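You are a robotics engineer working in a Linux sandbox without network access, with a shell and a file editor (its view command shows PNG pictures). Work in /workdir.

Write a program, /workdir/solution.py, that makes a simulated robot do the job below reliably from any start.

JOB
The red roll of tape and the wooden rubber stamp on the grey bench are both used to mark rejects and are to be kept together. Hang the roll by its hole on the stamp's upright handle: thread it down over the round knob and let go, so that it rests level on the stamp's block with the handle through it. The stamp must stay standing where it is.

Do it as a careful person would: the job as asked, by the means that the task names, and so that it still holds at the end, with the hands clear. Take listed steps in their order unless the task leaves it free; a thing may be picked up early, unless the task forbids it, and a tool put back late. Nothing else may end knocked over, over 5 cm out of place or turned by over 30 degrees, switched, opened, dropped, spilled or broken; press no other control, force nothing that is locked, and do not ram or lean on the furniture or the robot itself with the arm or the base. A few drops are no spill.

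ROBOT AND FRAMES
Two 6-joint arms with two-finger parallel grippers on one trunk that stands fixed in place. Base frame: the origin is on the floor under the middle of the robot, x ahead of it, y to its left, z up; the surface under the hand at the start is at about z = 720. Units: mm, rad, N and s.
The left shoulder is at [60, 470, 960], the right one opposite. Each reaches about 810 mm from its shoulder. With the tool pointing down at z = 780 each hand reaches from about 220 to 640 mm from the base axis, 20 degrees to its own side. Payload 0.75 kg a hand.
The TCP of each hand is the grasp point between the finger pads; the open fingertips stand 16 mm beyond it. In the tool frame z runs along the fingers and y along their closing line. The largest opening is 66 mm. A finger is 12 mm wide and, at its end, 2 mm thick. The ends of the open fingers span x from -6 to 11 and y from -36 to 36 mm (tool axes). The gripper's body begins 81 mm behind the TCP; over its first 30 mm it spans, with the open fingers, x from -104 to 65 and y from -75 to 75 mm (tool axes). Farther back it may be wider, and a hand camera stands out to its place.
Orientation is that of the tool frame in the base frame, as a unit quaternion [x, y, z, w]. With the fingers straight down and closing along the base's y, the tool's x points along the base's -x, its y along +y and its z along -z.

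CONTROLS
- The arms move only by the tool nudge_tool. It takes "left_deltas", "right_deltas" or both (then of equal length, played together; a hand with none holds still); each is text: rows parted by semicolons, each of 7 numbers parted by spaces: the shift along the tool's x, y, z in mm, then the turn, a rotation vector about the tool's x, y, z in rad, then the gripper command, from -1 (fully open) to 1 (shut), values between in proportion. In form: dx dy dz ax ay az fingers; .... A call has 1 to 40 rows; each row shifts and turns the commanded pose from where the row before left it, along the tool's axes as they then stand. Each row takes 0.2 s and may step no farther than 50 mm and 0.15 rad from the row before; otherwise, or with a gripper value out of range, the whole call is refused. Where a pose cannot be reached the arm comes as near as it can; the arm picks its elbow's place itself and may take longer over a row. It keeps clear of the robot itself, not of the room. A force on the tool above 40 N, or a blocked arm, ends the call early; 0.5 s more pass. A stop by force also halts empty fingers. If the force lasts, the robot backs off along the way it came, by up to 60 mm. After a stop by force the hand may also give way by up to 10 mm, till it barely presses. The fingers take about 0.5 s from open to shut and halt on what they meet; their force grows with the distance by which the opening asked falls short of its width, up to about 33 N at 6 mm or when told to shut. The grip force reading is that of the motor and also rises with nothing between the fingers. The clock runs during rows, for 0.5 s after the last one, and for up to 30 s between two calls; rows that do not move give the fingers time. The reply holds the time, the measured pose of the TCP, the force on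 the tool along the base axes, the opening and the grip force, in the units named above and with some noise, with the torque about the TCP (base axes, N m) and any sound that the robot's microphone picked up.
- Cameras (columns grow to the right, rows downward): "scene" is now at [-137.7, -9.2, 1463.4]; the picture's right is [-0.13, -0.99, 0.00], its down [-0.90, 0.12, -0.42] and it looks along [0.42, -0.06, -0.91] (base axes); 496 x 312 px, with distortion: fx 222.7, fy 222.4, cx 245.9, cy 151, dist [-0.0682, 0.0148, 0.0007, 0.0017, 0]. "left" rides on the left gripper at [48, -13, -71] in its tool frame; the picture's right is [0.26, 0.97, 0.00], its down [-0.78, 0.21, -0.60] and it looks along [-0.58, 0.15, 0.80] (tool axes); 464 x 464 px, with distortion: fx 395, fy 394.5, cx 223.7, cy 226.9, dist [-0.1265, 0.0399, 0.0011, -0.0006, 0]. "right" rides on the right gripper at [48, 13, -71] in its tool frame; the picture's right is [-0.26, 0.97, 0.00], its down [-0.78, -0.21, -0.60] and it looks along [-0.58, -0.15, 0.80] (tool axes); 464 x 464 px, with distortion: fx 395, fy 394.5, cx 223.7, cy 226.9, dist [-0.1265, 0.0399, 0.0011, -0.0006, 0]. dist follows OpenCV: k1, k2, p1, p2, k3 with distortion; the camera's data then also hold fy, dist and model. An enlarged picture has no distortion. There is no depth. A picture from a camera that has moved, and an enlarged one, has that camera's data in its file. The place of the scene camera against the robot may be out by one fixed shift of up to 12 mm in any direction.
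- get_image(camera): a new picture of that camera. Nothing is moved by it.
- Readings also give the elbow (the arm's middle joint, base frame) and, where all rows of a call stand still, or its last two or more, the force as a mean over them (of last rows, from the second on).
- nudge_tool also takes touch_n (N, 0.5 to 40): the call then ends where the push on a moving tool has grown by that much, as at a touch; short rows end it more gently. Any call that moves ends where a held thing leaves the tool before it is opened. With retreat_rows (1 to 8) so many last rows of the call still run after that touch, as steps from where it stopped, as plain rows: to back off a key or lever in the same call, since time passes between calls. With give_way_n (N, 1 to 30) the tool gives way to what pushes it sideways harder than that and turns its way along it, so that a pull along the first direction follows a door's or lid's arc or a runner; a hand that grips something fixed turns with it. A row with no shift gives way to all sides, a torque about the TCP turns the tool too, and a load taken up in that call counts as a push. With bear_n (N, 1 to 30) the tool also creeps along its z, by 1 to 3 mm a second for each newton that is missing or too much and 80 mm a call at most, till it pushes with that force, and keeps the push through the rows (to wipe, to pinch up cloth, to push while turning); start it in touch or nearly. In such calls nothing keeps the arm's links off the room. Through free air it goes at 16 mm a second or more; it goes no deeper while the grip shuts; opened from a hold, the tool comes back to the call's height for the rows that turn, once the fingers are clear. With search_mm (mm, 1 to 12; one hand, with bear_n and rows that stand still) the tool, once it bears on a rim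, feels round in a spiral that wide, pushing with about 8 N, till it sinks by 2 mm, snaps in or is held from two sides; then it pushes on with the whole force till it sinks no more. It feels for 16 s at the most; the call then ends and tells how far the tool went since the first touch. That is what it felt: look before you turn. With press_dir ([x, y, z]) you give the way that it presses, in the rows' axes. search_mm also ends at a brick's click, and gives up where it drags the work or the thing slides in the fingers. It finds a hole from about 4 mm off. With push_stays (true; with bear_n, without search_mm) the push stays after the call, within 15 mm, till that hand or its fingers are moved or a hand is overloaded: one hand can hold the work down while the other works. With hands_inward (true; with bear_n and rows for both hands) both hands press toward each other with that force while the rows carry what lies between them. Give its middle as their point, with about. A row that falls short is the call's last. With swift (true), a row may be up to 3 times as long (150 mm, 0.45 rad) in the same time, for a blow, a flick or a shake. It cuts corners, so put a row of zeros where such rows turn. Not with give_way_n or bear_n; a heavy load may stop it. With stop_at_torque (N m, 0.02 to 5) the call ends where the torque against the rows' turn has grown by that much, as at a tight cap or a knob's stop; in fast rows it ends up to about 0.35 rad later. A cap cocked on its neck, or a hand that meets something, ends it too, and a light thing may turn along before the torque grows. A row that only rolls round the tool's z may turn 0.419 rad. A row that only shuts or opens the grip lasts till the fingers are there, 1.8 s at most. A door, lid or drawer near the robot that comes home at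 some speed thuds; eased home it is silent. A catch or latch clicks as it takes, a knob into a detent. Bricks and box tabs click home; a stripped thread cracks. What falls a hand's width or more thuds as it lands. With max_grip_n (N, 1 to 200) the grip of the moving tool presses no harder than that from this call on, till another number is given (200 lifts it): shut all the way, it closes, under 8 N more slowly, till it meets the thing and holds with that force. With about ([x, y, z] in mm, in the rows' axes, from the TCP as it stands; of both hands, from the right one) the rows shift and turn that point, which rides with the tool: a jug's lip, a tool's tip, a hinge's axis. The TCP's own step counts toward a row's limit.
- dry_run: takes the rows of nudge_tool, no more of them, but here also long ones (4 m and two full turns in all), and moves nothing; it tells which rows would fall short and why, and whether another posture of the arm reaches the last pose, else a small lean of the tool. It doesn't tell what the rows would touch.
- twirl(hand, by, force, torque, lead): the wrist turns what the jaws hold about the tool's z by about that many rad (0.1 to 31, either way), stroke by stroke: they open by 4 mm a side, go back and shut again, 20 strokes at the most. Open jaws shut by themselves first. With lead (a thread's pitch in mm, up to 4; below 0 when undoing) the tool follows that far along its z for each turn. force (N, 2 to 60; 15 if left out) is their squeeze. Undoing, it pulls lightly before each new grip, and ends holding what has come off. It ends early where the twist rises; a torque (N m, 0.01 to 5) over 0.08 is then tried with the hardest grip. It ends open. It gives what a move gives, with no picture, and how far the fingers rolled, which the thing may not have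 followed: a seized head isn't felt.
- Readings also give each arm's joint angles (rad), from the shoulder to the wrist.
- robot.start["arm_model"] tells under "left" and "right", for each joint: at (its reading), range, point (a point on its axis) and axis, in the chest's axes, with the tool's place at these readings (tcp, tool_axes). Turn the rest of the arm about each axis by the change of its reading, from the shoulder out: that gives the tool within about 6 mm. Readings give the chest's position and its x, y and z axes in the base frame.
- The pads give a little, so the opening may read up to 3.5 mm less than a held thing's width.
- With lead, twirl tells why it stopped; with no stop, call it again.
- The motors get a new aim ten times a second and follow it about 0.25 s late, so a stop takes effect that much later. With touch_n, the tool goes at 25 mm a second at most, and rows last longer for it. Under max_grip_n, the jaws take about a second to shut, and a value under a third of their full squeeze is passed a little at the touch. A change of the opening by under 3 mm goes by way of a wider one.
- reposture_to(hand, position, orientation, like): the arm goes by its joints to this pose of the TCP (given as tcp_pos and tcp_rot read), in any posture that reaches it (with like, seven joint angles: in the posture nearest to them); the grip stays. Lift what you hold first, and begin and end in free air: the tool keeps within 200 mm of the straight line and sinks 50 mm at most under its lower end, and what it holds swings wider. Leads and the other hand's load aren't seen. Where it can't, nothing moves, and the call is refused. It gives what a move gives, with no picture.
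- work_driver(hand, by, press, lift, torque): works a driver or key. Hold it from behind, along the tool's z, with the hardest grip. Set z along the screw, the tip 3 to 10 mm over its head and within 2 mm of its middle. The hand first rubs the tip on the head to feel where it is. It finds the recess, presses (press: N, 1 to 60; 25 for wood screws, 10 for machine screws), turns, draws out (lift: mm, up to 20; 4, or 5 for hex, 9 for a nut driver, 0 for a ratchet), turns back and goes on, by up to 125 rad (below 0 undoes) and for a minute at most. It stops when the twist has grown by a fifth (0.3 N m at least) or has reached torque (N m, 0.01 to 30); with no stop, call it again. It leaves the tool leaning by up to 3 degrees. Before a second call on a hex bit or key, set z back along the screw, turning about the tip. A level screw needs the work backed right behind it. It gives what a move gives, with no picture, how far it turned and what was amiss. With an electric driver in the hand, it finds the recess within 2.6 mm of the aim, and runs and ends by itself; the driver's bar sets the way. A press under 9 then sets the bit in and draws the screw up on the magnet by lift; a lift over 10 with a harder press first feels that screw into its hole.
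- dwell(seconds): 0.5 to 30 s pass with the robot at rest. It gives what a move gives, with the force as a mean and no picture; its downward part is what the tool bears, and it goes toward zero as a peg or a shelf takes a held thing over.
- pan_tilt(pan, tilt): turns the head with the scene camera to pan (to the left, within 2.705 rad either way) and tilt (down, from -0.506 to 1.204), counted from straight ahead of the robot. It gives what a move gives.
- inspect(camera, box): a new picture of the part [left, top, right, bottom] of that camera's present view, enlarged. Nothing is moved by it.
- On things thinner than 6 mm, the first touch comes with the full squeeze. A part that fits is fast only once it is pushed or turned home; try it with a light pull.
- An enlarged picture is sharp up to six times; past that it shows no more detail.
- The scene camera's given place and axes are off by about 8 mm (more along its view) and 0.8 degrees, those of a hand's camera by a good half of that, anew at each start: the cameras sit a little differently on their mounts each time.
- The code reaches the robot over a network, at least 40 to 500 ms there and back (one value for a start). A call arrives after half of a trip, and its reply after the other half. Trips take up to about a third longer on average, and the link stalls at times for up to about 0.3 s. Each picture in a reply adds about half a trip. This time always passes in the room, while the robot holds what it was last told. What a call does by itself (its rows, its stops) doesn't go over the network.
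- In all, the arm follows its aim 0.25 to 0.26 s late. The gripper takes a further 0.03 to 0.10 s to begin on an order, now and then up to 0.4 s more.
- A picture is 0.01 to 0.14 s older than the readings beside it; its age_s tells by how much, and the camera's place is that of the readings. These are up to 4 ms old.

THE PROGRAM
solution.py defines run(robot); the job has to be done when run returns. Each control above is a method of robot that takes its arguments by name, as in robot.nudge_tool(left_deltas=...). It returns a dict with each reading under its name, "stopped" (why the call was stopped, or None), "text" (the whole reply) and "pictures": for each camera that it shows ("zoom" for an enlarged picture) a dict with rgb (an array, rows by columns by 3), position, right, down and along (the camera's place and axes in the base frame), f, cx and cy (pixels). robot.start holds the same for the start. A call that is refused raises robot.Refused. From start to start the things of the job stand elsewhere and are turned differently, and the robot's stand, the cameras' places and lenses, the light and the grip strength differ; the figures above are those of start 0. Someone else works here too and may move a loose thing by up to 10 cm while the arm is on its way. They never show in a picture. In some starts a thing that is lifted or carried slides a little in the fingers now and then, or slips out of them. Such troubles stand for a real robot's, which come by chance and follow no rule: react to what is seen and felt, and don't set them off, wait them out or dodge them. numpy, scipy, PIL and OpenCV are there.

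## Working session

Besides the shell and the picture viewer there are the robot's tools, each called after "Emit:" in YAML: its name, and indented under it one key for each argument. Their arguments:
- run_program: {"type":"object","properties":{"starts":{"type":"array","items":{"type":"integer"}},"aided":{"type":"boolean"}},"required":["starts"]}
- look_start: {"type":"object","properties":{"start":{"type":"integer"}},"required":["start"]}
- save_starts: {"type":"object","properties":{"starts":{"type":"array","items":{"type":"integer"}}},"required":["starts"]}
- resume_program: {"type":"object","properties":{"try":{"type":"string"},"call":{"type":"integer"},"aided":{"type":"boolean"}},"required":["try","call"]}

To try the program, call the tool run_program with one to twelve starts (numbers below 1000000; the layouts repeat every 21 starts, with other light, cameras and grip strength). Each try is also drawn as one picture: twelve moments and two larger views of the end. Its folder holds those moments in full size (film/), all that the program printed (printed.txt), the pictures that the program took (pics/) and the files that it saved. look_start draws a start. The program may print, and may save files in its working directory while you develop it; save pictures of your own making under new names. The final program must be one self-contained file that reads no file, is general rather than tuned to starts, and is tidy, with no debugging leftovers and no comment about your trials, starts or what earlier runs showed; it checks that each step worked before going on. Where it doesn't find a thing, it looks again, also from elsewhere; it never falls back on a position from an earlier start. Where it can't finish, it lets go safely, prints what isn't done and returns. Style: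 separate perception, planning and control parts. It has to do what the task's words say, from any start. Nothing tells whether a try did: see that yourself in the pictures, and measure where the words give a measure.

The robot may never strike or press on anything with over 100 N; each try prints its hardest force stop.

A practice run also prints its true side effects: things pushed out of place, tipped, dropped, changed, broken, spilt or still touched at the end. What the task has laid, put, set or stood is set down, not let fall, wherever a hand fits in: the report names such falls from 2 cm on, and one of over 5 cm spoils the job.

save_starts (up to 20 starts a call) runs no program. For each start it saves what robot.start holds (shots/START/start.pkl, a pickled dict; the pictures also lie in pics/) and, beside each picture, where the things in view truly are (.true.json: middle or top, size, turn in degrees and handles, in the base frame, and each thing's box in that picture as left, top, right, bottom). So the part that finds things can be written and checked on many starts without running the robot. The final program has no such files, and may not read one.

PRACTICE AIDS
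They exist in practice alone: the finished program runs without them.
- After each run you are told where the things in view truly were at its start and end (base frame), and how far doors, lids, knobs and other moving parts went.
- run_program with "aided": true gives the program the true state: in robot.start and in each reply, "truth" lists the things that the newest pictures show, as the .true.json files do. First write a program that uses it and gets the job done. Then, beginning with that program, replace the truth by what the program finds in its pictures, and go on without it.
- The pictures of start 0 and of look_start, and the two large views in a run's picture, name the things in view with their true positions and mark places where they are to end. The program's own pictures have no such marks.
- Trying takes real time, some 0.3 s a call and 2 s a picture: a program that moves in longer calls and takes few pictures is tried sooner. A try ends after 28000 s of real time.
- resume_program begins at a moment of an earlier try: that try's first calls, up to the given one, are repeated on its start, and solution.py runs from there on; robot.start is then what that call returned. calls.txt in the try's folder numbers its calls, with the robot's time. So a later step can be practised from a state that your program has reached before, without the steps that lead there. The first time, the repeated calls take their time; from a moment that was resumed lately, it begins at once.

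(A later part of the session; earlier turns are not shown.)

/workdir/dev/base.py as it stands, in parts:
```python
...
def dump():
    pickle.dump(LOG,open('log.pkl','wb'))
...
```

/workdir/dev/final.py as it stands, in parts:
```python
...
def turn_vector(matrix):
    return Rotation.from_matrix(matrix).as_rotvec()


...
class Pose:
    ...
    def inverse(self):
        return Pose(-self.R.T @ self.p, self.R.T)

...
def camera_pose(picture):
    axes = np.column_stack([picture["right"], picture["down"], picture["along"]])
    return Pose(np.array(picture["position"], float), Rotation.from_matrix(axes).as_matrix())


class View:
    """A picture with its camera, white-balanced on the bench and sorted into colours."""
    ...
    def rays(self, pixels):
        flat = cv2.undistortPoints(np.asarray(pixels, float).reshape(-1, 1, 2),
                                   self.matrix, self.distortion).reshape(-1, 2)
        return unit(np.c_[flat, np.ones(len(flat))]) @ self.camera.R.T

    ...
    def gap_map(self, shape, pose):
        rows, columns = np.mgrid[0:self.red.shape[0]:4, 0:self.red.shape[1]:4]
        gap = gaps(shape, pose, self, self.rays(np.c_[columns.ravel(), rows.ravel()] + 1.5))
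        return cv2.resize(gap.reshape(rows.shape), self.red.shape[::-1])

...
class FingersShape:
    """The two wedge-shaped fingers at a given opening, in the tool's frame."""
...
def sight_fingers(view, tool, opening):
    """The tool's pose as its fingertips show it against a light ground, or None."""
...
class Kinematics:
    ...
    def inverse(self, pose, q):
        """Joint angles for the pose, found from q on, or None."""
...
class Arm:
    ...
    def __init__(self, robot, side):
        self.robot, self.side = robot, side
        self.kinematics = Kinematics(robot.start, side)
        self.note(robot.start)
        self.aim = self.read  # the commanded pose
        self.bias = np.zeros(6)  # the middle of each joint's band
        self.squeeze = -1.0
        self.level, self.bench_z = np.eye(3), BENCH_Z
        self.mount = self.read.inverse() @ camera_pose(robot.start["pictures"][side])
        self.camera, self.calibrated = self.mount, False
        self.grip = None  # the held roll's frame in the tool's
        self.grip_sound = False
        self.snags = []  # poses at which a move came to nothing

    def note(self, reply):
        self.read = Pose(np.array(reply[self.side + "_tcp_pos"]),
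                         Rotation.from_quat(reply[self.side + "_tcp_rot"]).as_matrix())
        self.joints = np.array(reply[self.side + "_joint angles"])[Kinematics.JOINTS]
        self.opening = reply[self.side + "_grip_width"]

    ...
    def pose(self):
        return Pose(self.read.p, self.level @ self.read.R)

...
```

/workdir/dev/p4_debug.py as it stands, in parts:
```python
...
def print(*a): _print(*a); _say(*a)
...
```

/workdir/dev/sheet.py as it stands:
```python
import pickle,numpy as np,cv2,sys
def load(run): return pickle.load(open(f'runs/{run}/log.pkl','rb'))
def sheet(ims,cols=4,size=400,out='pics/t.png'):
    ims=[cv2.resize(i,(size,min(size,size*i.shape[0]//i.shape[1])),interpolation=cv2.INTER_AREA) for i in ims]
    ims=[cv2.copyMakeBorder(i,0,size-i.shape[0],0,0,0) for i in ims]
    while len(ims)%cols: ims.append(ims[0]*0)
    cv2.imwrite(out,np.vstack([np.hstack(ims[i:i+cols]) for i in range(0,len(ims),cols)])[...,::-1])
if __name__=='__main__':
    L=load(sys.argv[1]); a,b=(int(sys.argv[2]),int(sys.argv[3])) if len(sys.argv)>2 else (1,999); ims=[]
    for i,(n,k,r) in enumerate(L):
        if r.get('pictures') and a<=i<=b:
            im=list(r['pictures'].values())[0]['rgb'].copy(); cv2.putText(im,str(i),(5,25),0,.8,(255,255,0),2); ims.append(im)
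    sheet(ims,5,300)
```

```bash
cd /workdir; cat > dev/fingers.py <<'E'
import sys; sys.path.insert(0,'dev')
from sheet import *; from final import *
np.set_printoptions(precision=1,suppress=True,linewidth=200)
import final
ims=[]
for a in sys.argv[1:]:
    run,idx=a.split(':'); L=load(run); S=L[0][2]
    for i in map(int,idx.split(',')):
        side=L[i][1]['camera']; p=L[i][2]['pictures'][side]
        rd=Pose(np.array(S[side+'_tcp_pos']),Rotation.from_quat(S[side+'_tcp_rot']).as_matrix()); mount=rd.inverse()@camera_pose(S['pictures'][side])
        op=[r[side+'_grip_width'] for n,k,r in L[:i] if side+'_grip_width' in r][-1]
        v=View(p,mount); tool=Pose(np.zeros(3),np.eye(3)); got=[]; f0=final.fit
        def f(*a,**k): s=f0(*a,**k); got.append((a[2],s)); return s
        final.fit=f; r=sight_fingers(v,tool,op); final.fit=f0
        im=cv2.resize((np.clip(v.rgb*.7,0,1)**.6*255).astype(np.uint8),None,fx=1.5,fy=1.5)
        if got:
            e,s=got[0]; print(run,i,op,s.pose.p,np.degrees(turn_vector(s.pose.R)),round(s.match,2),s.spread[:3],r is not None,'f',p['f'])
            g=cv2.resize(v.gap_map(FingersShape(op),s.pose),im.shape[1::-1]); cv2.drawContours(im,cv2.findContours((g<0).astype(np.uint8),cv2.RETR_LIST,cv2.CHAIN_APPROX_NONE)[0],-1,(255,255,0),1)
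            for q in e: im[int(q[1]*1.5+.75),int(q[0]*1.5+.75)]=(0,255,255)
        else: print(run,i,op,'few')
        cv2.putText(im,str(i),(5,25),0,.8,(255,255,0),2); ims.append(im)
sheet(ims[:4],2,696)
E
python3 dev/fingers.py 016_start12:7,11,23,35,27,29,60,64; python3 - <<'E'
import pickle
L=pickle.load(open('/workdir/runs/016_start12/log.pkl','rb'))
for i in (30,32,34,36,38,40,69,71): print(i,L[i][2]['right_tcp_pos'],L[i][2]['right_contact_force'],L[i][2]['right_grip_width'])
E
```

```text
016_start12 7 66.1 [-5.7 -1.9  0.4] [ 0.1 -0.2 -0.2] 0.72 [0.1 0.1 0.3] False f 395.0
016_start12 11 31.9 [-3.  -0.9 -5.1] [ 0.1 -0.2 -0.1] 0.94 [0.2 0.1 0.5] True f 395.0
016_start12 23 66.2 [-5.8 -1.9  0.4] [ 0.  -0.1 -0.1] 0.86 [0.1 0.1 0.2] True f 395.0
016_start12 35 33.1 [-3.2 -1.  -4.5] [ 0.1 -0.2 -0.1] 0.63 [0.5 0.3 1.2] False f 395.0
016_start12 27 32.0 [-3.  -0.9 -5. ] [ 0.1 -0.3 -0. ] 0.95 [0.3 0.2 0.7] False f 395.0
016_start12 29 32.0 [-3.  -0.9 -5. ] [ 0.1 -0.2 -0. ] 0.99 [0.3 0.2 0.7] True f 395.0
016_start12 60 66.0 [-5.7 -1.9  0.3] [ 0.1 -0.2 -0.2] 0.73 [0.1 0.1 0.3] False f 395.0
016_start12 64 32.0 [-3.2 -1.  -4.5] [ 0.1 -0.2 -0.1] 0.78 [0.2 0.1 0.5] False f 395.0
30 [300.1, -279.4, 756.9] [-6.0, -6.5, 5.9] 32.0
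32 [302.3, -276.2, 742.0] [-6.0, -6.7, 6.5] 32.0
34 [303.6, -275.3, 735.8] [-7.4, -7.2, 23.6] 33.1
36 [303.7, -273.7, 754.8] [8.6, 6.6, -10.2] 32.1
38 [298.7, -277.6, 739.9] [3.6, 3.9, 5.9] 32.1
40 [300.5, -276.7, 735.3] [-8.0, -4.5, 32.0] 34.4
69 [362.4, -267.7, 744.0] [-3.4, -3.4, 5.6] 32.0
71 [361.9, -267.8, 735.6] [-7.8, -6.6, 17.6] 32.0
```

View /workdir/pics/t.png

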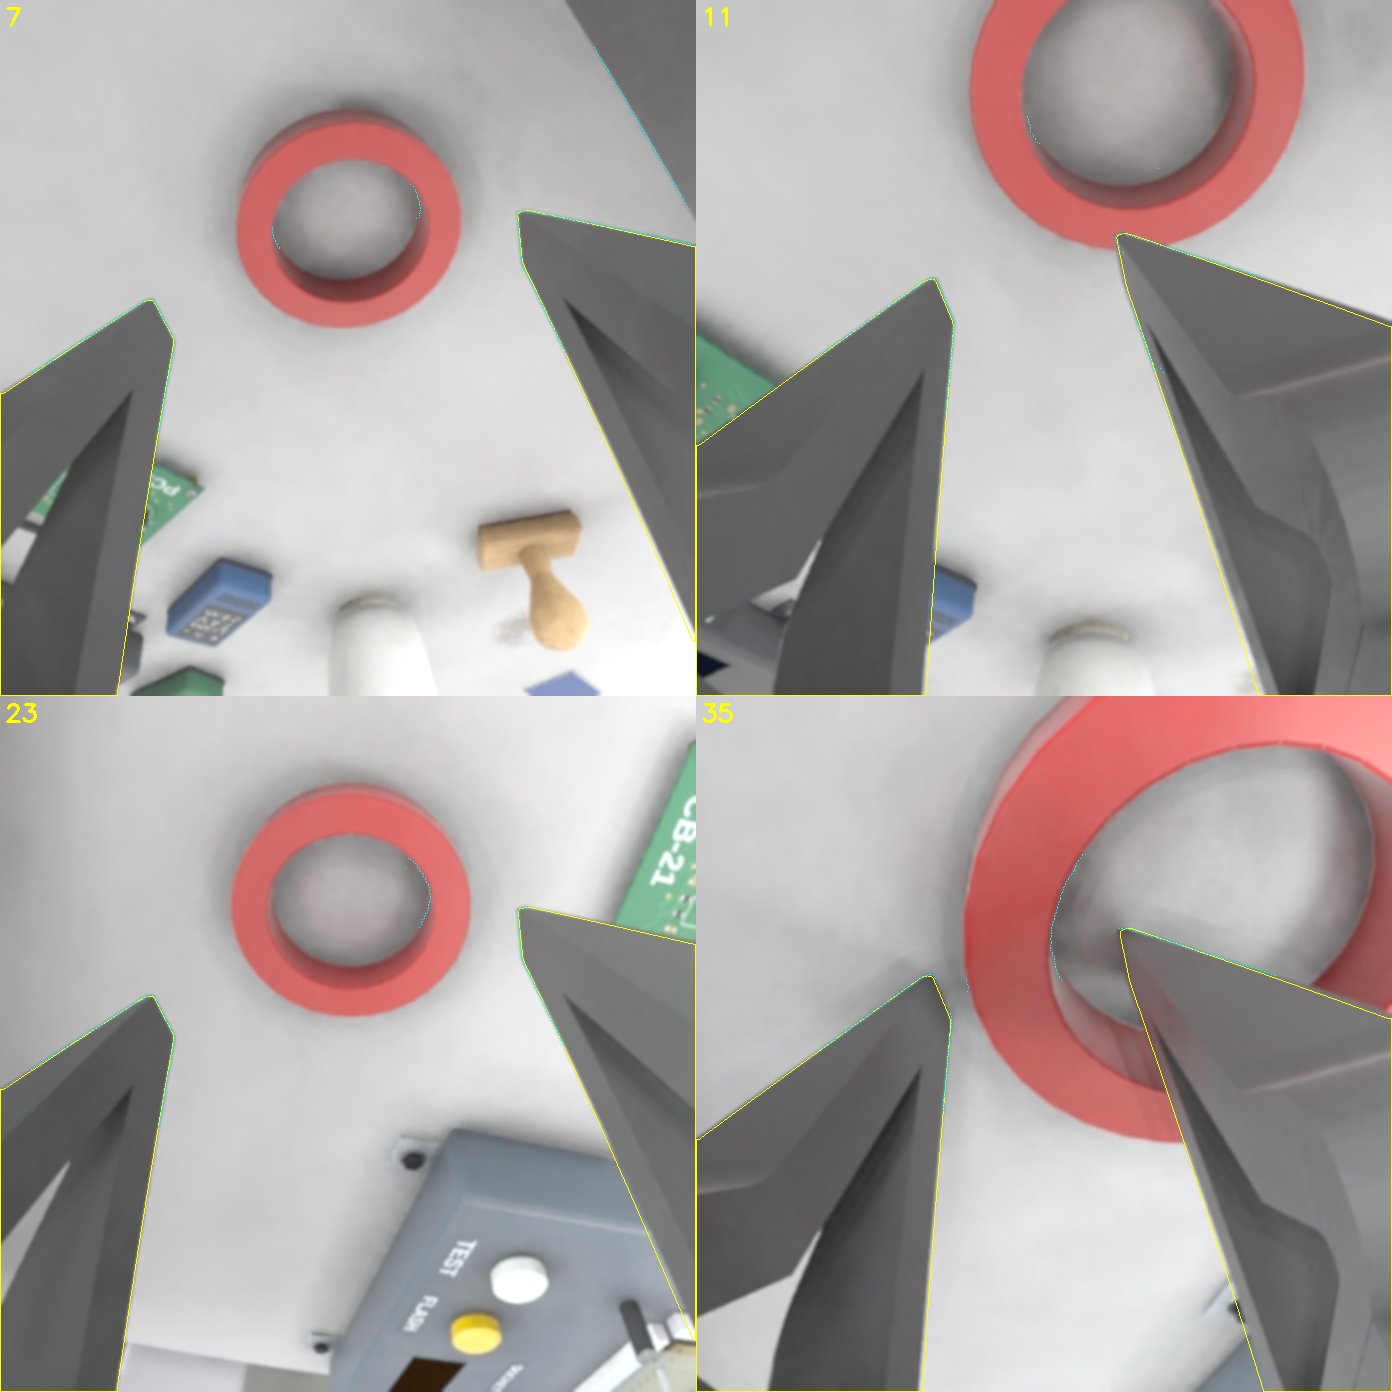

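```bash
cd /workdir; cat > dev/fstat.py <<'E'
import sys,glob,os; sys.path.insert(0,'dev')
from sheet import *; from final import *
import final
np.set_printoptions(precision=1,suppress=True,linewidth=200)
data=[]
for d in sorted(glob.glob('runs/01[14-6]_*')):
    run=os.path.basename(d); L=load(run); S=L[0][2]; seen={}; op={}
    for i,(n,k,r) in enumerate(L):
        for side in ('left','right'):
            if side+'_grip_width' in r: op[side]=r[side+'_grip_width']
        if n!='get_image' or k['camera']=='scene' or op[k['camera']]<20: continue
        side=k['camera']; key=(side,op[side]>50)
        if key in seen and seen[key][0]>0.93: continue
        rd=Pose(np.array(S[side+'_tcp_pos']),Rotation.from_quat(S[side+'_tcp_rot']).as_matrix()); mount=rd.inverse()@camera_pose(S['pictures'][side])
        v=View(r['pictures'][side],mount); tool=Pose(np.zeros(3),np.eye(3)); got=[]; f0=final.fit
        def f(*a,**k): s=f0(*a,**k); got.append((a[2],s)); return s
        final.fit=f; sight_fingers(v,tool,op[side]); final.fit=f0
        if got and got[0][1].match>seen.get(key,(0,))[0]: seen[key]=(got[0][1].match,got[0][1].pose.p,op[side],i,mount,v.rays(got[0][0]))
    for side in ('left','right'):
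        a,b=seen.get((side,True)),seen.get((side,False))
        if a and b:
            shut=[j for j,(n,k,r) in enumerate(L) if n=='nudge_tool' and side+'_deltas' in k and k[side+'_deltas'].endswith(' 1.00000')]
            pre=[r for n,k,r in L[:shut[0]] if n=='nudge_tool'][-1] if shut else None
            print(run,side,a[1],round(a[0],2),b[1],round(b[0],2),b[2],'diff',b[1]-a[1],pre and (pre[side+'_tcp_pos'][2],pre[side+'_contact_force'][2]))
            data.append((run,side,a,b))
pickle.dump(data,open('dev/fstat.pkl','wb'))
E
python3 dev/fstat.py
```

```text
011_start0 right [ 3.2  1.4 -0.2] 0.92 [ 5.2  2.  -4.9] 0.96 32.0 diff [ 2.   0.6 -4.7] (737.5, 5.5)
011_start3 left [ 0.8 -3.6  0.6] 0.94 [ 2.8 -4.  -3.9] 0.93 32.0 diff [ 2.  -0.4 -4.5] (739.9, 5.4)
011_start3 right [-2.  -1.4 -0.8] 0.97 [ 0.9 -0.4 -6.7] 0.98 31.8 diff [ 2.8  1.  -5.9] (738.7, 6.8)
011_start4 right [-0.1  0.3  0.7] 0.91 [ 2.2  1.1 -4.3] 1.0 31.9 diff [ 2.3  0.7 -5.1] (737.3, 6.6)
014_start1 right [-0.6 -1.  -2.7] 0.92 [ 1.5 -0.4 -6.9] 0.99 32.0 diff [ 2.1  0.6 -4.2] (738.2, 7.5)
014_start2 left [-6.  -0.4 -2.2] 0.9 [-3.4 -1.2 -7.2] 0.72 31.8 diff [ 2.6 -0.8 -5. ] (734.4, 7.2)
014_start3 left [ 0.8 -3.6  0.6] 0.92 [ 2.6 -4.  -3.4] 0.91 32.2 diff [ 1.7 -0.4 -4. ] (738.2, 8.2)
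014_start3 right [-2.  -1.4 -0.8] 0.99 [ 0.8 -0.4 -6.7] 0.93 31.8 diff [ 2.8  1.  -5.9] (739.0, 6.8)
014_start5 left [ 0.6 -1.8 -4.7] 1.0 [ 2.5 -2.4 -8.6] 0.92 32.0 diff [ 1.9 -0.6 -3.9] (738.8, 5.3)
014_start5 right [ 3.8  2.5 -3. ] 0.91 [ 5.4  2.9 -6.9] 0.92 32.2 diff [ 1.7  0.5 -3.9] (737.8, 6.4)
014_start6 left [ 4.3 -0.3 -4. ] 0.93 [ 6.1 -0.9 -8.2] 0.94 32.1 diff [ 1.8 -0.6 -4.2] (740.7, 5.6)
014_start6 right [ 0.6  1.1 -4. ] 1.0 [ 2.6  1.7 -8.3] 0.93 32.0 diff [ 2.   0.6 -4.3] (738.2, 5.0)
014_start7 right [ 4.7 -0.9 -6.8] 0.92 [  6.9   0.1 -11.9] 0.94 31.9 diff [ 2.2  0.9 -5.1] (739.6, 7.2)
014_start8 left [ 0.2 -3.7  3.3] 0.89 [ 2.7 -4.3 -2.4] 0.94 31.9 diff [ 2.5 -0.7 -5.7] (736.4, 5.8)
014_start8 right [ 1.9  2.9 -7.4] 0.68 [  3.6   3.5 -11.1] 0.92 32.1 diff [ 1.7  0.5 -3.6] (736.1, 12.0)
015_start15 left [ 3.3  0.2 -6.8] 0.89 [  5.1  -0.3 -10.8] 0.92 32.0 diff [ 1.8 -0.5 -4. ] (740.0, 4.8)
015_start19 right [ 4.2  1.3 -2.2] 0.94 [ 6.1  1.8 -6.6] 1.0 32.0 diff [ 1.9  0.5 -4.5] (738.1, 5.2)
015_start7 right [ 4.7 -0.9 -6.8] 0.94 [  6.9   0.  -11.8] 0.98 31.9 diff [ 2.2  0.9 -5. ] (740.3, 6.3)
016_start10 right [ 12.1   7.4 -11. ] 0.95 [ 13.6   7.6 -15.1] 0.98 32.0 diff [ 1.6  0.2 -4.1] (751.4, 6.2)
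016_start11 left [ 5.4 -4.6 -7.6] 0.95 [  7.5  -5.1 -12.6] 0.95 31.8 diff [ 2.1 -0.6 -5. ] (738.1, 6.5)
016_start11 right [-3.7 -1.7  5.6] 0.94 [-0.9 -0.8 -0.4] 0.99 31.8 diff [ 2.8  0.9 -6. ] (737.9, 7.0)
016_start12 right [-5.6 -1.9  0.1] 0.97 [-3.  -0.9 -5.1] 0.94 31.9 diff [ 2.6  0.9 -5.2] None
016_start13 right [ 5.9  2.9 -4.3] 0.91 [ 7.1  3.2 -7.4] 0.93 32.3 diff [ 1.1  0.3 -3. ] (740.0, 4.9)
016_start14 right [-2.7 -1.1 -2.9] 0.98 [-0.4 -0.4 -7.6] 0.89 31.9 diff [ 2.3  0.7 -4.7] (737.9, 8.0)
016_start16 right [ 2.3 -3.2  0.3] 0.99 [ 5.  -2.  -6.2] 0.9 31.9 diff [ 2.7  1.2 -6.5] (736.6, 7.2)
016_start17 left [-0.3  2.   0.7] 0.95 [ 1.8  1.2 -4.2] 0.95 32.1 diff [ 2.1 -0.7 -4.9] (743.3, 5.0)
016_start17 right [-5.3 -3.   0.7] 0.94 [-2.7 -1.8 -4.7] 0.95 32.0 diff [ 2.6  1.1 -5.4] (736.9, 5.9)
016_start18 left [-0.6  5.2  5.4] 0.92 [ 2.   4.1 -0.7] 0.93 32.0 diff [ 2.6 -1.2 -6.1] (735.6, 5.2)
016_start20 left [-3.9 -1.9  3.3] 0.99 [-2.3 -2.4 -0.2] 0.88 32.5 diff [ 1.6 -0.5 -3.5] (735.6, 8.4)
016_start20 right [ -0.5  -1.8 -10.2] 0.94 [  1.9  -0.8 -15.1] 0.89 31.8 diff [ 2.5  1.1 -4.9] (738.8, 7.7)
016_start9 left [ 2.9  0.6 -3.6] 0.93 [ 4.8 -0.1 -7.9] 0.89 31.9 diff [ 1.9 -0.7 -4.3] (733.4, 5.7)
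016_start9 right [-2.1 -0.4 -2.5] 0.91 [ 0.1  0.2 -6.8] 0.97 32.0 diff [ 2.1  0.6 -4.3] (738.1, 6.5)
```

```bash
cd /workdir; wc -l dev/p*.py; cat dev/p1_perception.py
```

```text
  413 dev/p1_perception.py
  269 dev/p2_planning.py
  458 dev/p3_control.py
   54 dev/p4_debug.py
   74 dev/per0.py
    7 dev/plot.py
 1275 total
"""Hang the red roll of tape on the upright handle of the wooden rubber stamp.

The roll is wider than the jaws open, so it is pinched by its wall. It is then lowered over the
knob under the eye of the hand's camera, leaning a little so that the finger in the hole stays
clear of the knob. If no hand reaches both things, the roll is first set down between the hands.

Lengths are in mm, angles in rad.
"""
from dataclasses import dataclass
from itertools import product

import cv2
import numpy as np
from scipy.ndimage import binary_fill_holes, map_coordinates
from scipy.spatial.transform import Rotation

# ======================================================================================
# Geometry
# ======================================================================================

UP = np.array([0.0, 0.0, 1.0])
TOOL_DOWN = np.diag([-1.0, 1.0, -1.0])
BENCH_Z = 720.0

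ROLL_RADIUS, HOLE_RADIUS, ROLL_HALF_HEIGHT = 40.0, 28.2, 9.0
WALL_RADIUS = (ROLL_RADIUS + HOLE_RADIUS) / 2

# The stamp's frame lies on the middle of the block's top, with x along the block.
BLOCK_HALF_LENGTH, BLOCK_HALF_WIDTH, BLOCK_HEIGHT = 31.0, 15.0, 17.0
KNOB_HEIGHT, KNOB_RADIUS, HANDLE_HEIGHT = 44.1, 15.65, 61.0

MAX_OPENING = 66.0
FINGERTIP = np.array([3.5, 0.0, 16.0])  # middle between the fingers' ends, in the tool's frame


def unit(v):
    return v / (np.linalg.norm(v, axis=-1, keepdims=True) + 1e-12)


def turn(vector):
    return Rotation.from_rotvec(vector).as_matrix()


def turn_vector(matrix):
    return Rotation.from_matrix(matrix).as_rotvec()


def turn_between(R, S):
    return np.linalg.norm(turn_vector(S @ R.T))


def angle_between(a, b):
    return np.arctan2(np.linalg.norm(np.cross(a, b)), np.dot(a, b))


def turn_onto(a, b):
    """The least rotation that brings direction a onto direction b."""
    return turn(unit(np.cross(a, b)) * angle_between(a, b))


def heading(angle):
    return np.array([np.cos(angle), np.sin(angle), 0.0])


def apart(a, b):
    """Distance between two points as seen from above."""
    return np.linalg.norm((np.asarray(a) - b)[..., :2], axis=-1)


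@dataclass
class Pose:
    p: np.ndarray
    R: np.ndarray

    def __matmul__(self, other):
        return Pose(self.apply(other.p), self.R @ other.R)

    def apply(self, points):
        return np.asarray(points) @ self.R.T + self.p

    def inverse(self):
        return Pose(-self.R.T @ self.p, self.R.T)

    def shifted(self, by):
        return Pose(self.p + by, self.R)

    @property
    def axis(self):
        return self.R[:, 2]


# ======================================================================================
# Perception
# ======================================================================================

def camera_pose(picture):
    axes = np.column_stack([picture["right"], picture["down"], picture["along"]])
    return Pose(np.array(picture["position"], float), Rotation.from_matrix(axes).as_matrix())


class View:
    """A picture with its camera, white-balanced on the bench and sorted into colours."""

    def __init__(self, picture, camera=None):
        self.camera = camera or camera_pose(picture)
        self.f = picture["f"]
        self.matrix = np.array([[self.f, 0, picture["cx"]],
                                [0, picture.get("fy", self.f), picture["cy"]], [0, 0, 1.0]])
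        self.distortion = np.array(picture.get("dist", np.zeros(5)), float)

        rgb = np.asarray(picture["rgb"], np.float32)
        sample = rgb[::3, ::3].reshape(-1, 3)
        least, most = sample.min(1), sample.max(1)
        grey = sample[(least > 0.6 * np.percentile(least, 90)) & (most < 1.45 * least)]
        white = np.median(grey if len(grey) > 50 else sample, axis=0) + 1
        self.rgb = cv2.GaussianBlur(rgb / white.astype(np.float32), (0, 0), 0.7)

        logs = np.log(self.rgb + 0.04)
        redness, yellowness = logs[..., 0] - logs[..., 1], logs[..., 1] - logs[..., 2]
        self.red = (redness > 0.36) & (yellowness < 0.4 * redness) & (self.rgb[..., 0] > 0.2)
        self.wood = binary_fill_holes((redness > 0.13) & (yellowness > 0.22) & (self.rgb[..., 0] > 0.2)
                                      & (yellowness > 0.55 * redness) & (yellowness < 3 * redness))
        self.dark = (self.rgb.max(2) < 0.45) & ~self.red & ~self.wood
        self.hidden = self.dark  # what may be covering either thing
        self.red_cover = self.red  # what may be covering the stamp

    def rays(self, pixels):
        flat = cv2.undistortPoints(np.asarray(pixels, float).reshape(-1, 1, 2),
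                                   self.matrix, self.distortion).reshape(-1, 2)
        return unit(np.c_[flat, np.ones(len(flat))]) @ self.camera.R.T

    def project(self, points):
        seen = self.camera.inverse().apply(np.atleast_2d(points))
        seen[:, 2] = np.maximum(seen[:, 2], 1.0)
        return cv2.projectPoints(seen, np.zeros(3), np.zeros(3), self.matrix, self.distortion)[0][:, 0]

    def contains(self, pixels, margin=0):
        size = np.array(self.red.shape[::-1])
        return ((pixels >= margin) & (pixels <= size - 1 - margin)).all(-1)

    def on_level(self, pixels, z):
        """Where the pixels' rays meet the height z."""
        rays = self.rays(pixels)
        return self.camera.p + rays * ((z - self.camera.p[2]) / np.minimum(rays[:, 2:], -0.05))

    def gap_map(self, shape, pose):
        rows, columns = np.mgrid[0:self.red.shape[0]:4, 0:self.red.shape[1]:4]
        gap = gaps(shape, pose, self, self.rays(np.c_[columns.ravel(), rows.ravel()] + 1.5))
        return cv2.resize(gap.reshape(rows.shape), self.red.shape[::-1])

    def place_fingers(self, fingers, tool):
        """With the fingers' pose known, other dark things no longer count as cover."""
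        gap = self.gap_map(fingers, tool)
        self.hidden = (self.dark & (gap < 3) | (gap < 0.3)) & ~self.red & ~self.wood

    def place_roll(self, roll):
        """With the roll's pose known, wood ends at red for another reason only along the roll's outline."""
        self.red_cover = self.red & (np.abs(self.gap_map(ROLL, roll)) < 3)

    def outline(self, mask, hidden):
        """Sub-pixel points on the mask's edge, except where it borders on cover or fades into glare."""
        contours = cv2.findContours(mask.astype(np.uint8), cv2.RETR_LIST, cv2.CHAIN_APPROX_NONE)[0]
        points = np.vstack([c[:, 0] for c in contours if len(c) > 15] + [np.zeros((0, 2), int)])
        slope = np.dstack(np.gradient(cv2.GaussianBlur(mask.astype(np.float32), (0, 0), 2))[::-1])
        outward = -unit(slope[points[:, 1], points[:, 0]])
        steps = np.linspace(-3, 4, 15)
        lines = points[:, None] + steps[:, None] * outward[:, None]
        lines = lines[self.contains(lines, 1).all(1)]
        beyond = np.rint(lines[:, -1]).astype(int)
        lines = lines[~(hidden | mask)[beyond[:, 1], beyond[:, 0]]]
        colours = np.stack([map_coordinates(self.rgb[..., k], [lines[..., 1], lines[..., 0]], order=1)
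                            for k in range(3)], -1)
        contrast = colours[:, :1] - colours[:, -1:]
        inside = ((colours - colours[:, -1:]) * contrast).sum(2) / ((contrast ** 2).sum(2) + 1e-9)
        share = (np.clip(inside, 0, 1).sum(1, keepdims=True) - 0.5) / (len(steps) - 1)
        sharp = np.linalg.norm(contrast[:, 0], axis=1) > 0.1
        return (lines[:, 0] + share * (lines[:, -1] - lines[:, 0]))[sharp]


# Each shape tells, for rays given in its own frame, by how much they miss it (below 0: they hit).

def convex_gap(origin, rays, corners, edges):
    spans = unit(np.cross(rays[:, None], edges)) @ (corners - origin).T
    return np.maximum(spans.min(2), -spans.max(2)).max(1)


def box_corners(x, y, z):
    return np.array([[a, b, c] for a in x for b in y for c in z], float)


class RollShape:
    name = "roll"
    rest_height = ROLL_HALF_HEIGHT  # of its frame over the bench
    middle = np.zeros(3)
    radius = 42.0
    area = (700, 6000)  # of its colour in a picture, mm^2
    yaws = (0.0,)

    @staticmethod
    def masks(view):
        return view.red, view.hidden | view.wood

    @staticmethod
    def gap(origin, rays):
        slope = rays[:, :2] / np.where(np.abs(rays[:, 2:]) < 1e-4, 1e-4, rays[:, 2:])
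        top, bottom = (origin[:2] + slope * (z - origin[2]) for z in (ROLL_HALF_HEIGHT, -ROLL_HALF_HEIGHT))
        run = bottom - top
        nearest = top + run * np.clip(-(top * run).sum(1) / ((run ** 2).sum(1) + 1e-9), 0, 1)[:, None]
        farthest = np.where(((top ** 2).sum(1) > (bottom ** 2).sum(1))[:, None], top, bottom)
        outside = np.linalg.norm(nearest, axis=1) - ROLL_RADIUS
        through = HOLE_RADIUS - np.linalg.norm(farthest, axis=1)
        across = unit(np.where((outside > through)[:, None], nearest, farthest))
        return np.maximum(outside, through) / np.sqrt(1 + (across * slope).sum(1) ** 2)


class StampShape:
    """The bare wood: a rounded block less its label, and the handle as a string of balls."""
    name = "stamp"
    rest_height = BLOCK_HEIGHT
    middle = np.array([0.0, 0.0, 20.0])
    radius = 52.0
    area = (500, 4500)
    yaws = np.arange(8) * np.pi / 4

    rounding = 3.5
    block = box_corners((-27.5, 27.5), (-11.5, 11.5), (-10.1, -3.5))
    label = box_corners((-25.0, 25.0), (-BLOCK_HALF_WIDTH,), (-13.0, -2.7))
    profile = np.array([[1.0, 8.6], [18.8, 6.5], [32.7, 11.3], [KNOB_HEIGHT, KNOB_RADIUS], [59.4, 1.6]])
    balls = np.vstack([np.linspace(a, b, 7) for a, b in zip(profile, profile[1:])])

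    @staticmethod
    def masks(view):
        return view.wood, view.hidden | view.red_cover

    def gap(self, origin, rays):
        centres = np.outer(self.balls[:, 0], UP) - origin
        misses = np.sqrt(np.maximum((centres ** 2).sum(1) - (rays @ centres.T) ** 2, 0))
        block = convex_gap(origin, rays, self.block, np.eye(3)) - self.rounding
        if origin[1] < -BLOCK_HALF_WIDTH - 2:
            block = np.maximum(block, -convex_gap(origin, rays, self.label, np.eye(3)))
        return np.minimum((misses - self.balls[:, 1]).min(1), block)


class FingersShape:
    """The two wedge-shaped fingers at a given opening, in the tool's frame."""
    TIP_X, TIP_Y = (-1.2, 8.3), (-1.3, 0.4)
    FLARE_X, FLARE_Y = (-0.33, 0.21), (0.08, 0.40)
    LENGTH = 70.0

    def __init__(self, opening):
        self.opening = opening
        tip = box_corners(self.TIP_X, np.add(self.TIP_Y, opening / 2), (FINGERTIP[2],))
        flare = box_corners(self.FLARE_X, self.FLARE_Y, (-1.0,))
        self.corners = np.vstack([tip, tip + self.LENGTH * flare])
        self.edges = np.vstack([np.eye(3)[:2], flare])

    def gap(self, origin, rays):
        return np.minimum(*(convex_gap(origin, rays, self.corners * mirror, self.edges * mirror)
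                            for mirror in ([1, 1, 1], [1, -1, 1])))


ROLL, STAMP = RollShape(), StampShape()


@dataclass
class Sighting:
    pose: Pose
    match: float  # share of the outline that lies on the model's
    spread: np.ndarray  # uncertainty of the shift (3) and of the turn (3)
    overlap: float = 0.0  # of the model's silhouette and the coloured patch
    shown: float = 0.0  # share of the model's silhouette that is in plain view
    amiss: float = 1.0  # area in which the two disagree, as a share of that silhouette

    @property
    def good(self):
        return self.match > 0.65 and self.overlap > 0.75

    @property
    def whole(self):
        return self.good and self.shown > 0.6


def gaps(shape, pose, view, rays):
    return shape.gap(pose.inverse().apply(view.camera.p), rays @ pose.R)


def leeway(sideways, height, tilt, yaw):
    """How far off a pose may be, along and about its own axes."""
    return np.array([sideways, sideways, height, tilt, tilt, yaw])


def fit(shape, view, pixels, seed, sigma, coarsest=8.0):
    """Robustly fit a shape's pose to outline pixels, from a seed with the leeway sigma."""
    rays = view.rays(pixels[::1 + len(pixels) // 300])
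    finest = max(0.5, np.linalg.norm(seed.p - view.camera.p) / view.f)
    weight = min(1.0, 40 / len(rays)) / (0.5 * finest) ** 2  # neighbouring points err alike
    probes = np.repeat((0.05, 0.001), 3)

    def posed(x):
        return seed @ Pose(x[:3], turn(x[3:]))

    x = np.zeros(6)
    for scale in np.r_[np.geomspace(max(coarsest, finest), finest, 12), [finest] * 4]:
        miss = gaps(shape, posed(x), view, rays)
        slope = np.column_stack([gaps(shape, posed(x + d), view, rays) - miss for d in np.diag(probes)]) / probes
        trust = weight * (finest / scale) ** 2 / (1 + (miss / scale) ** 2 / 2) ** 2
        normal = slope.T @ (slope * trust[:, None]) + np.diag(sigma ** -2.0)
        x -= np.linalg.solve(normal, slope.T @ (trust * miss) + x / sigma ** 2)
    match = np.mean(np.abs(gaps(shape, posed(x), view, rays)) < 1.5 * finest)
    return Sighting(posed(x), match, np.sqrt(np.diag(np.linalg.inv(normal))))


def compare(shape, view, sighting):
    """Rate a sighting by how its silhouette covers the patch of the thing's colour."""
    mask, hidden = shape.masks(view)
    offset = sighting.pose.apply(shape.middle) - view.camera.p
    grid = box_corners(*[np.linspace(-1.15, 1.15, 60) * shape.radius] * 2, (0,))
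    points = offset + grid @ turn_onto(UP, offset).T
    model = gaps(shape, sighting.pose, view, unit(points)) < 0
    pixels = view.project(view.camera.p + points)
    framed = view.contains(pixels)
    columns, rows = np.rint(pixels[framed]).astype(int).T
    patch, covered = mask[rows, columns], (hidden | view.wood | view.red)[rows, columns]
    both = (model[framed] & patch).sum()
    either = (patch | model[framed] & ~covered).sum()
    sighting.overlap = both / max(1, either)
    sighting.shown, sighting.amiss = np.array([both, either - both]) / max(1, model.sum())
    return sighting


def edge_near(shape, view, edge, middle, reach):
    """Those of the outline pixels whose rays pass a point within reach."""
    if len(edge) == 0:
        return edge
    return edge[np.linalg.norm(np.cross(view.rays(edge), middle - view.camera.p), axis=1) < reach]


def track(shape, view, seed, sigma, coarsest=8.0):
    """Sight a thing whose pose is roughly known, or give None."""
    edge = view.outline(*shape.masks(view))
    edge = edge_near(shape, view, edge, seed.apply(shape.middle), shape.radius + 2 * sigma[0])
    if len(edge) < 40:
        return None
    sighting = compare(shape, view, fit(shape, view, edge, seed, sigma, coarsest))
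    return sighting if sighting.good else None


def track_held(view, expected):
    """Sight the roll in the fingers. Part of it is hidden, so it has slid only if that fits far better."""
    firm = track(ROLL, view, expected, leeway(0.02, 0.02, 0.0005, 0.0005), 0.5)
    for twist in (0.0, 0.35, -0.35, 0.7, -0.7):
        free = track(ROLL, view, expected @ Pose(np.zeros(3), turn([0, twist, 0])), np.array([6, 1, 6, 0.004, 0.2, 0.2]))
        if firm or free:
            break
    return firm if firm and (not free or firm.match > free.match - 0.15) else free


def still_there(shape, view, pose):
    """Does the thing's colour show where its pose says, as far as it can be seen at all?"""
    sighting = compare(shape, view, Sighting(pose, 1.0, np.zeros(6)))
    return sighting.overlap > 0.6 or sighting.amiss < 0.1


def find(shape, view):
    """Sight a thing that rests on the bench anywhere in the view, or give None."""
    mask, hidden = shape.masks(view)
    edge = view.outline(mask, hidden)
    count, labels, stats, centres = cv2.connectedComponentsWithStats(mask.astype(np.uint8))
    sightings = []
    for k in 1 + np.argsort(-stats[1:, cv2.CC_STAT_AREA])[:8]:
        middle = view.on_level(centres[k], BENCH_Z + shape.rest_height + shape.middle[2])[0]
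        area = stats[k, cv2.CC_STAT_AREA] * (np.linalg.norm(middle - view.camera.p) / view.f) ** 2
        near = edge_near(shape, view, edge, middle, 1.5 * shape.radius)
        if not shape.area[0] < area < shape.area[1] or len(near) < 30 or apart(middle, np.zeros(3)) > 850:
            continue
        for yaw in shape.yaws:
            seed = Pose(middle - shape.middle, turn(yaw * UP))
            sighting = compare(shape, view, fit(shape, view, near, seed, leeway(20, 20, 0.1, 0.5)))
            if sighting.good and abs(sighting.pose.p[2] - BENCH_Z - shape.rest_height) < 60:
                sightings.append(sighting)
    return max(sightings, key=lambda s: s.match + s.overlap, default=None)


def sight_fingers(view, tool, opening):
    """The tool's pose as its fingertips show it against a light ground, or None."""
    fingers = FingersShape(opening)
    edge = view.outline(view.dark, view.rgb.max(2) < 0.55)
    ends = [edge_near(fingers, view, edge, tool.apply(FINGERTIP + [0, side * opening / 2, 0]), 24)
            for side in (-1, 1)]
    if min(map(len, ends)) < 80:
        return None
    sighting = fit(fingers, view, np.vstack(ends), tool, leeway(5, 5, 0.004, 0.006))
    sure = sighting.match > 0.85 and sighting.spread[:3].max() < 0.7
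    return sighting.pose if sure and np.linalg.norm(sighting.pose.p - tool.p) < 16 else None


def bare_bench(view, spots, radius, roll):
    """For each spot: does the view show plain bench all round it, once the roll is taken away?"""
    disc = box_corners(*[np.linspace(-radius, radius, 31)] * 2, (0,))
    disc = disc[apart(disc, np.zeros(3)) <= radius]
    points = (spots[:, None] + disc).reshape(-1, 3)
    pixels = view.project(points)
    smooth = cv2.GaussianBlur(view.rgb, (0, 0), 1.0)
    colour = np.stack([map_coordinates(smooth[..., k], pixels.T[::-1], order=1, mode="nearest")
                       for k in range(3)], -1)
    by_roll = np.zeros(len(points), bool)
    if roll:
        by_roll = (apart(points, roll.p) < ROLL_RADIUS + 18) | (gaps(ROLL, roll, view, unit(points - view.camera.p)) < 6)
    odd = ~view.contains(pixels) | (np.ptp(colour, axis=1) > 0.12) | (np.abs(colour.mean(1) - 1) > 0.3)
    light = np.ma.masked_where(by_roll, colour.mean(1)).reshape(len(spots), -1)
    even = (light.max(1) - light.min(1)).filled(0) < 0.22
    return even & ~(odd & ~by_roll).reshape(len(spots), -1).any(1)
```

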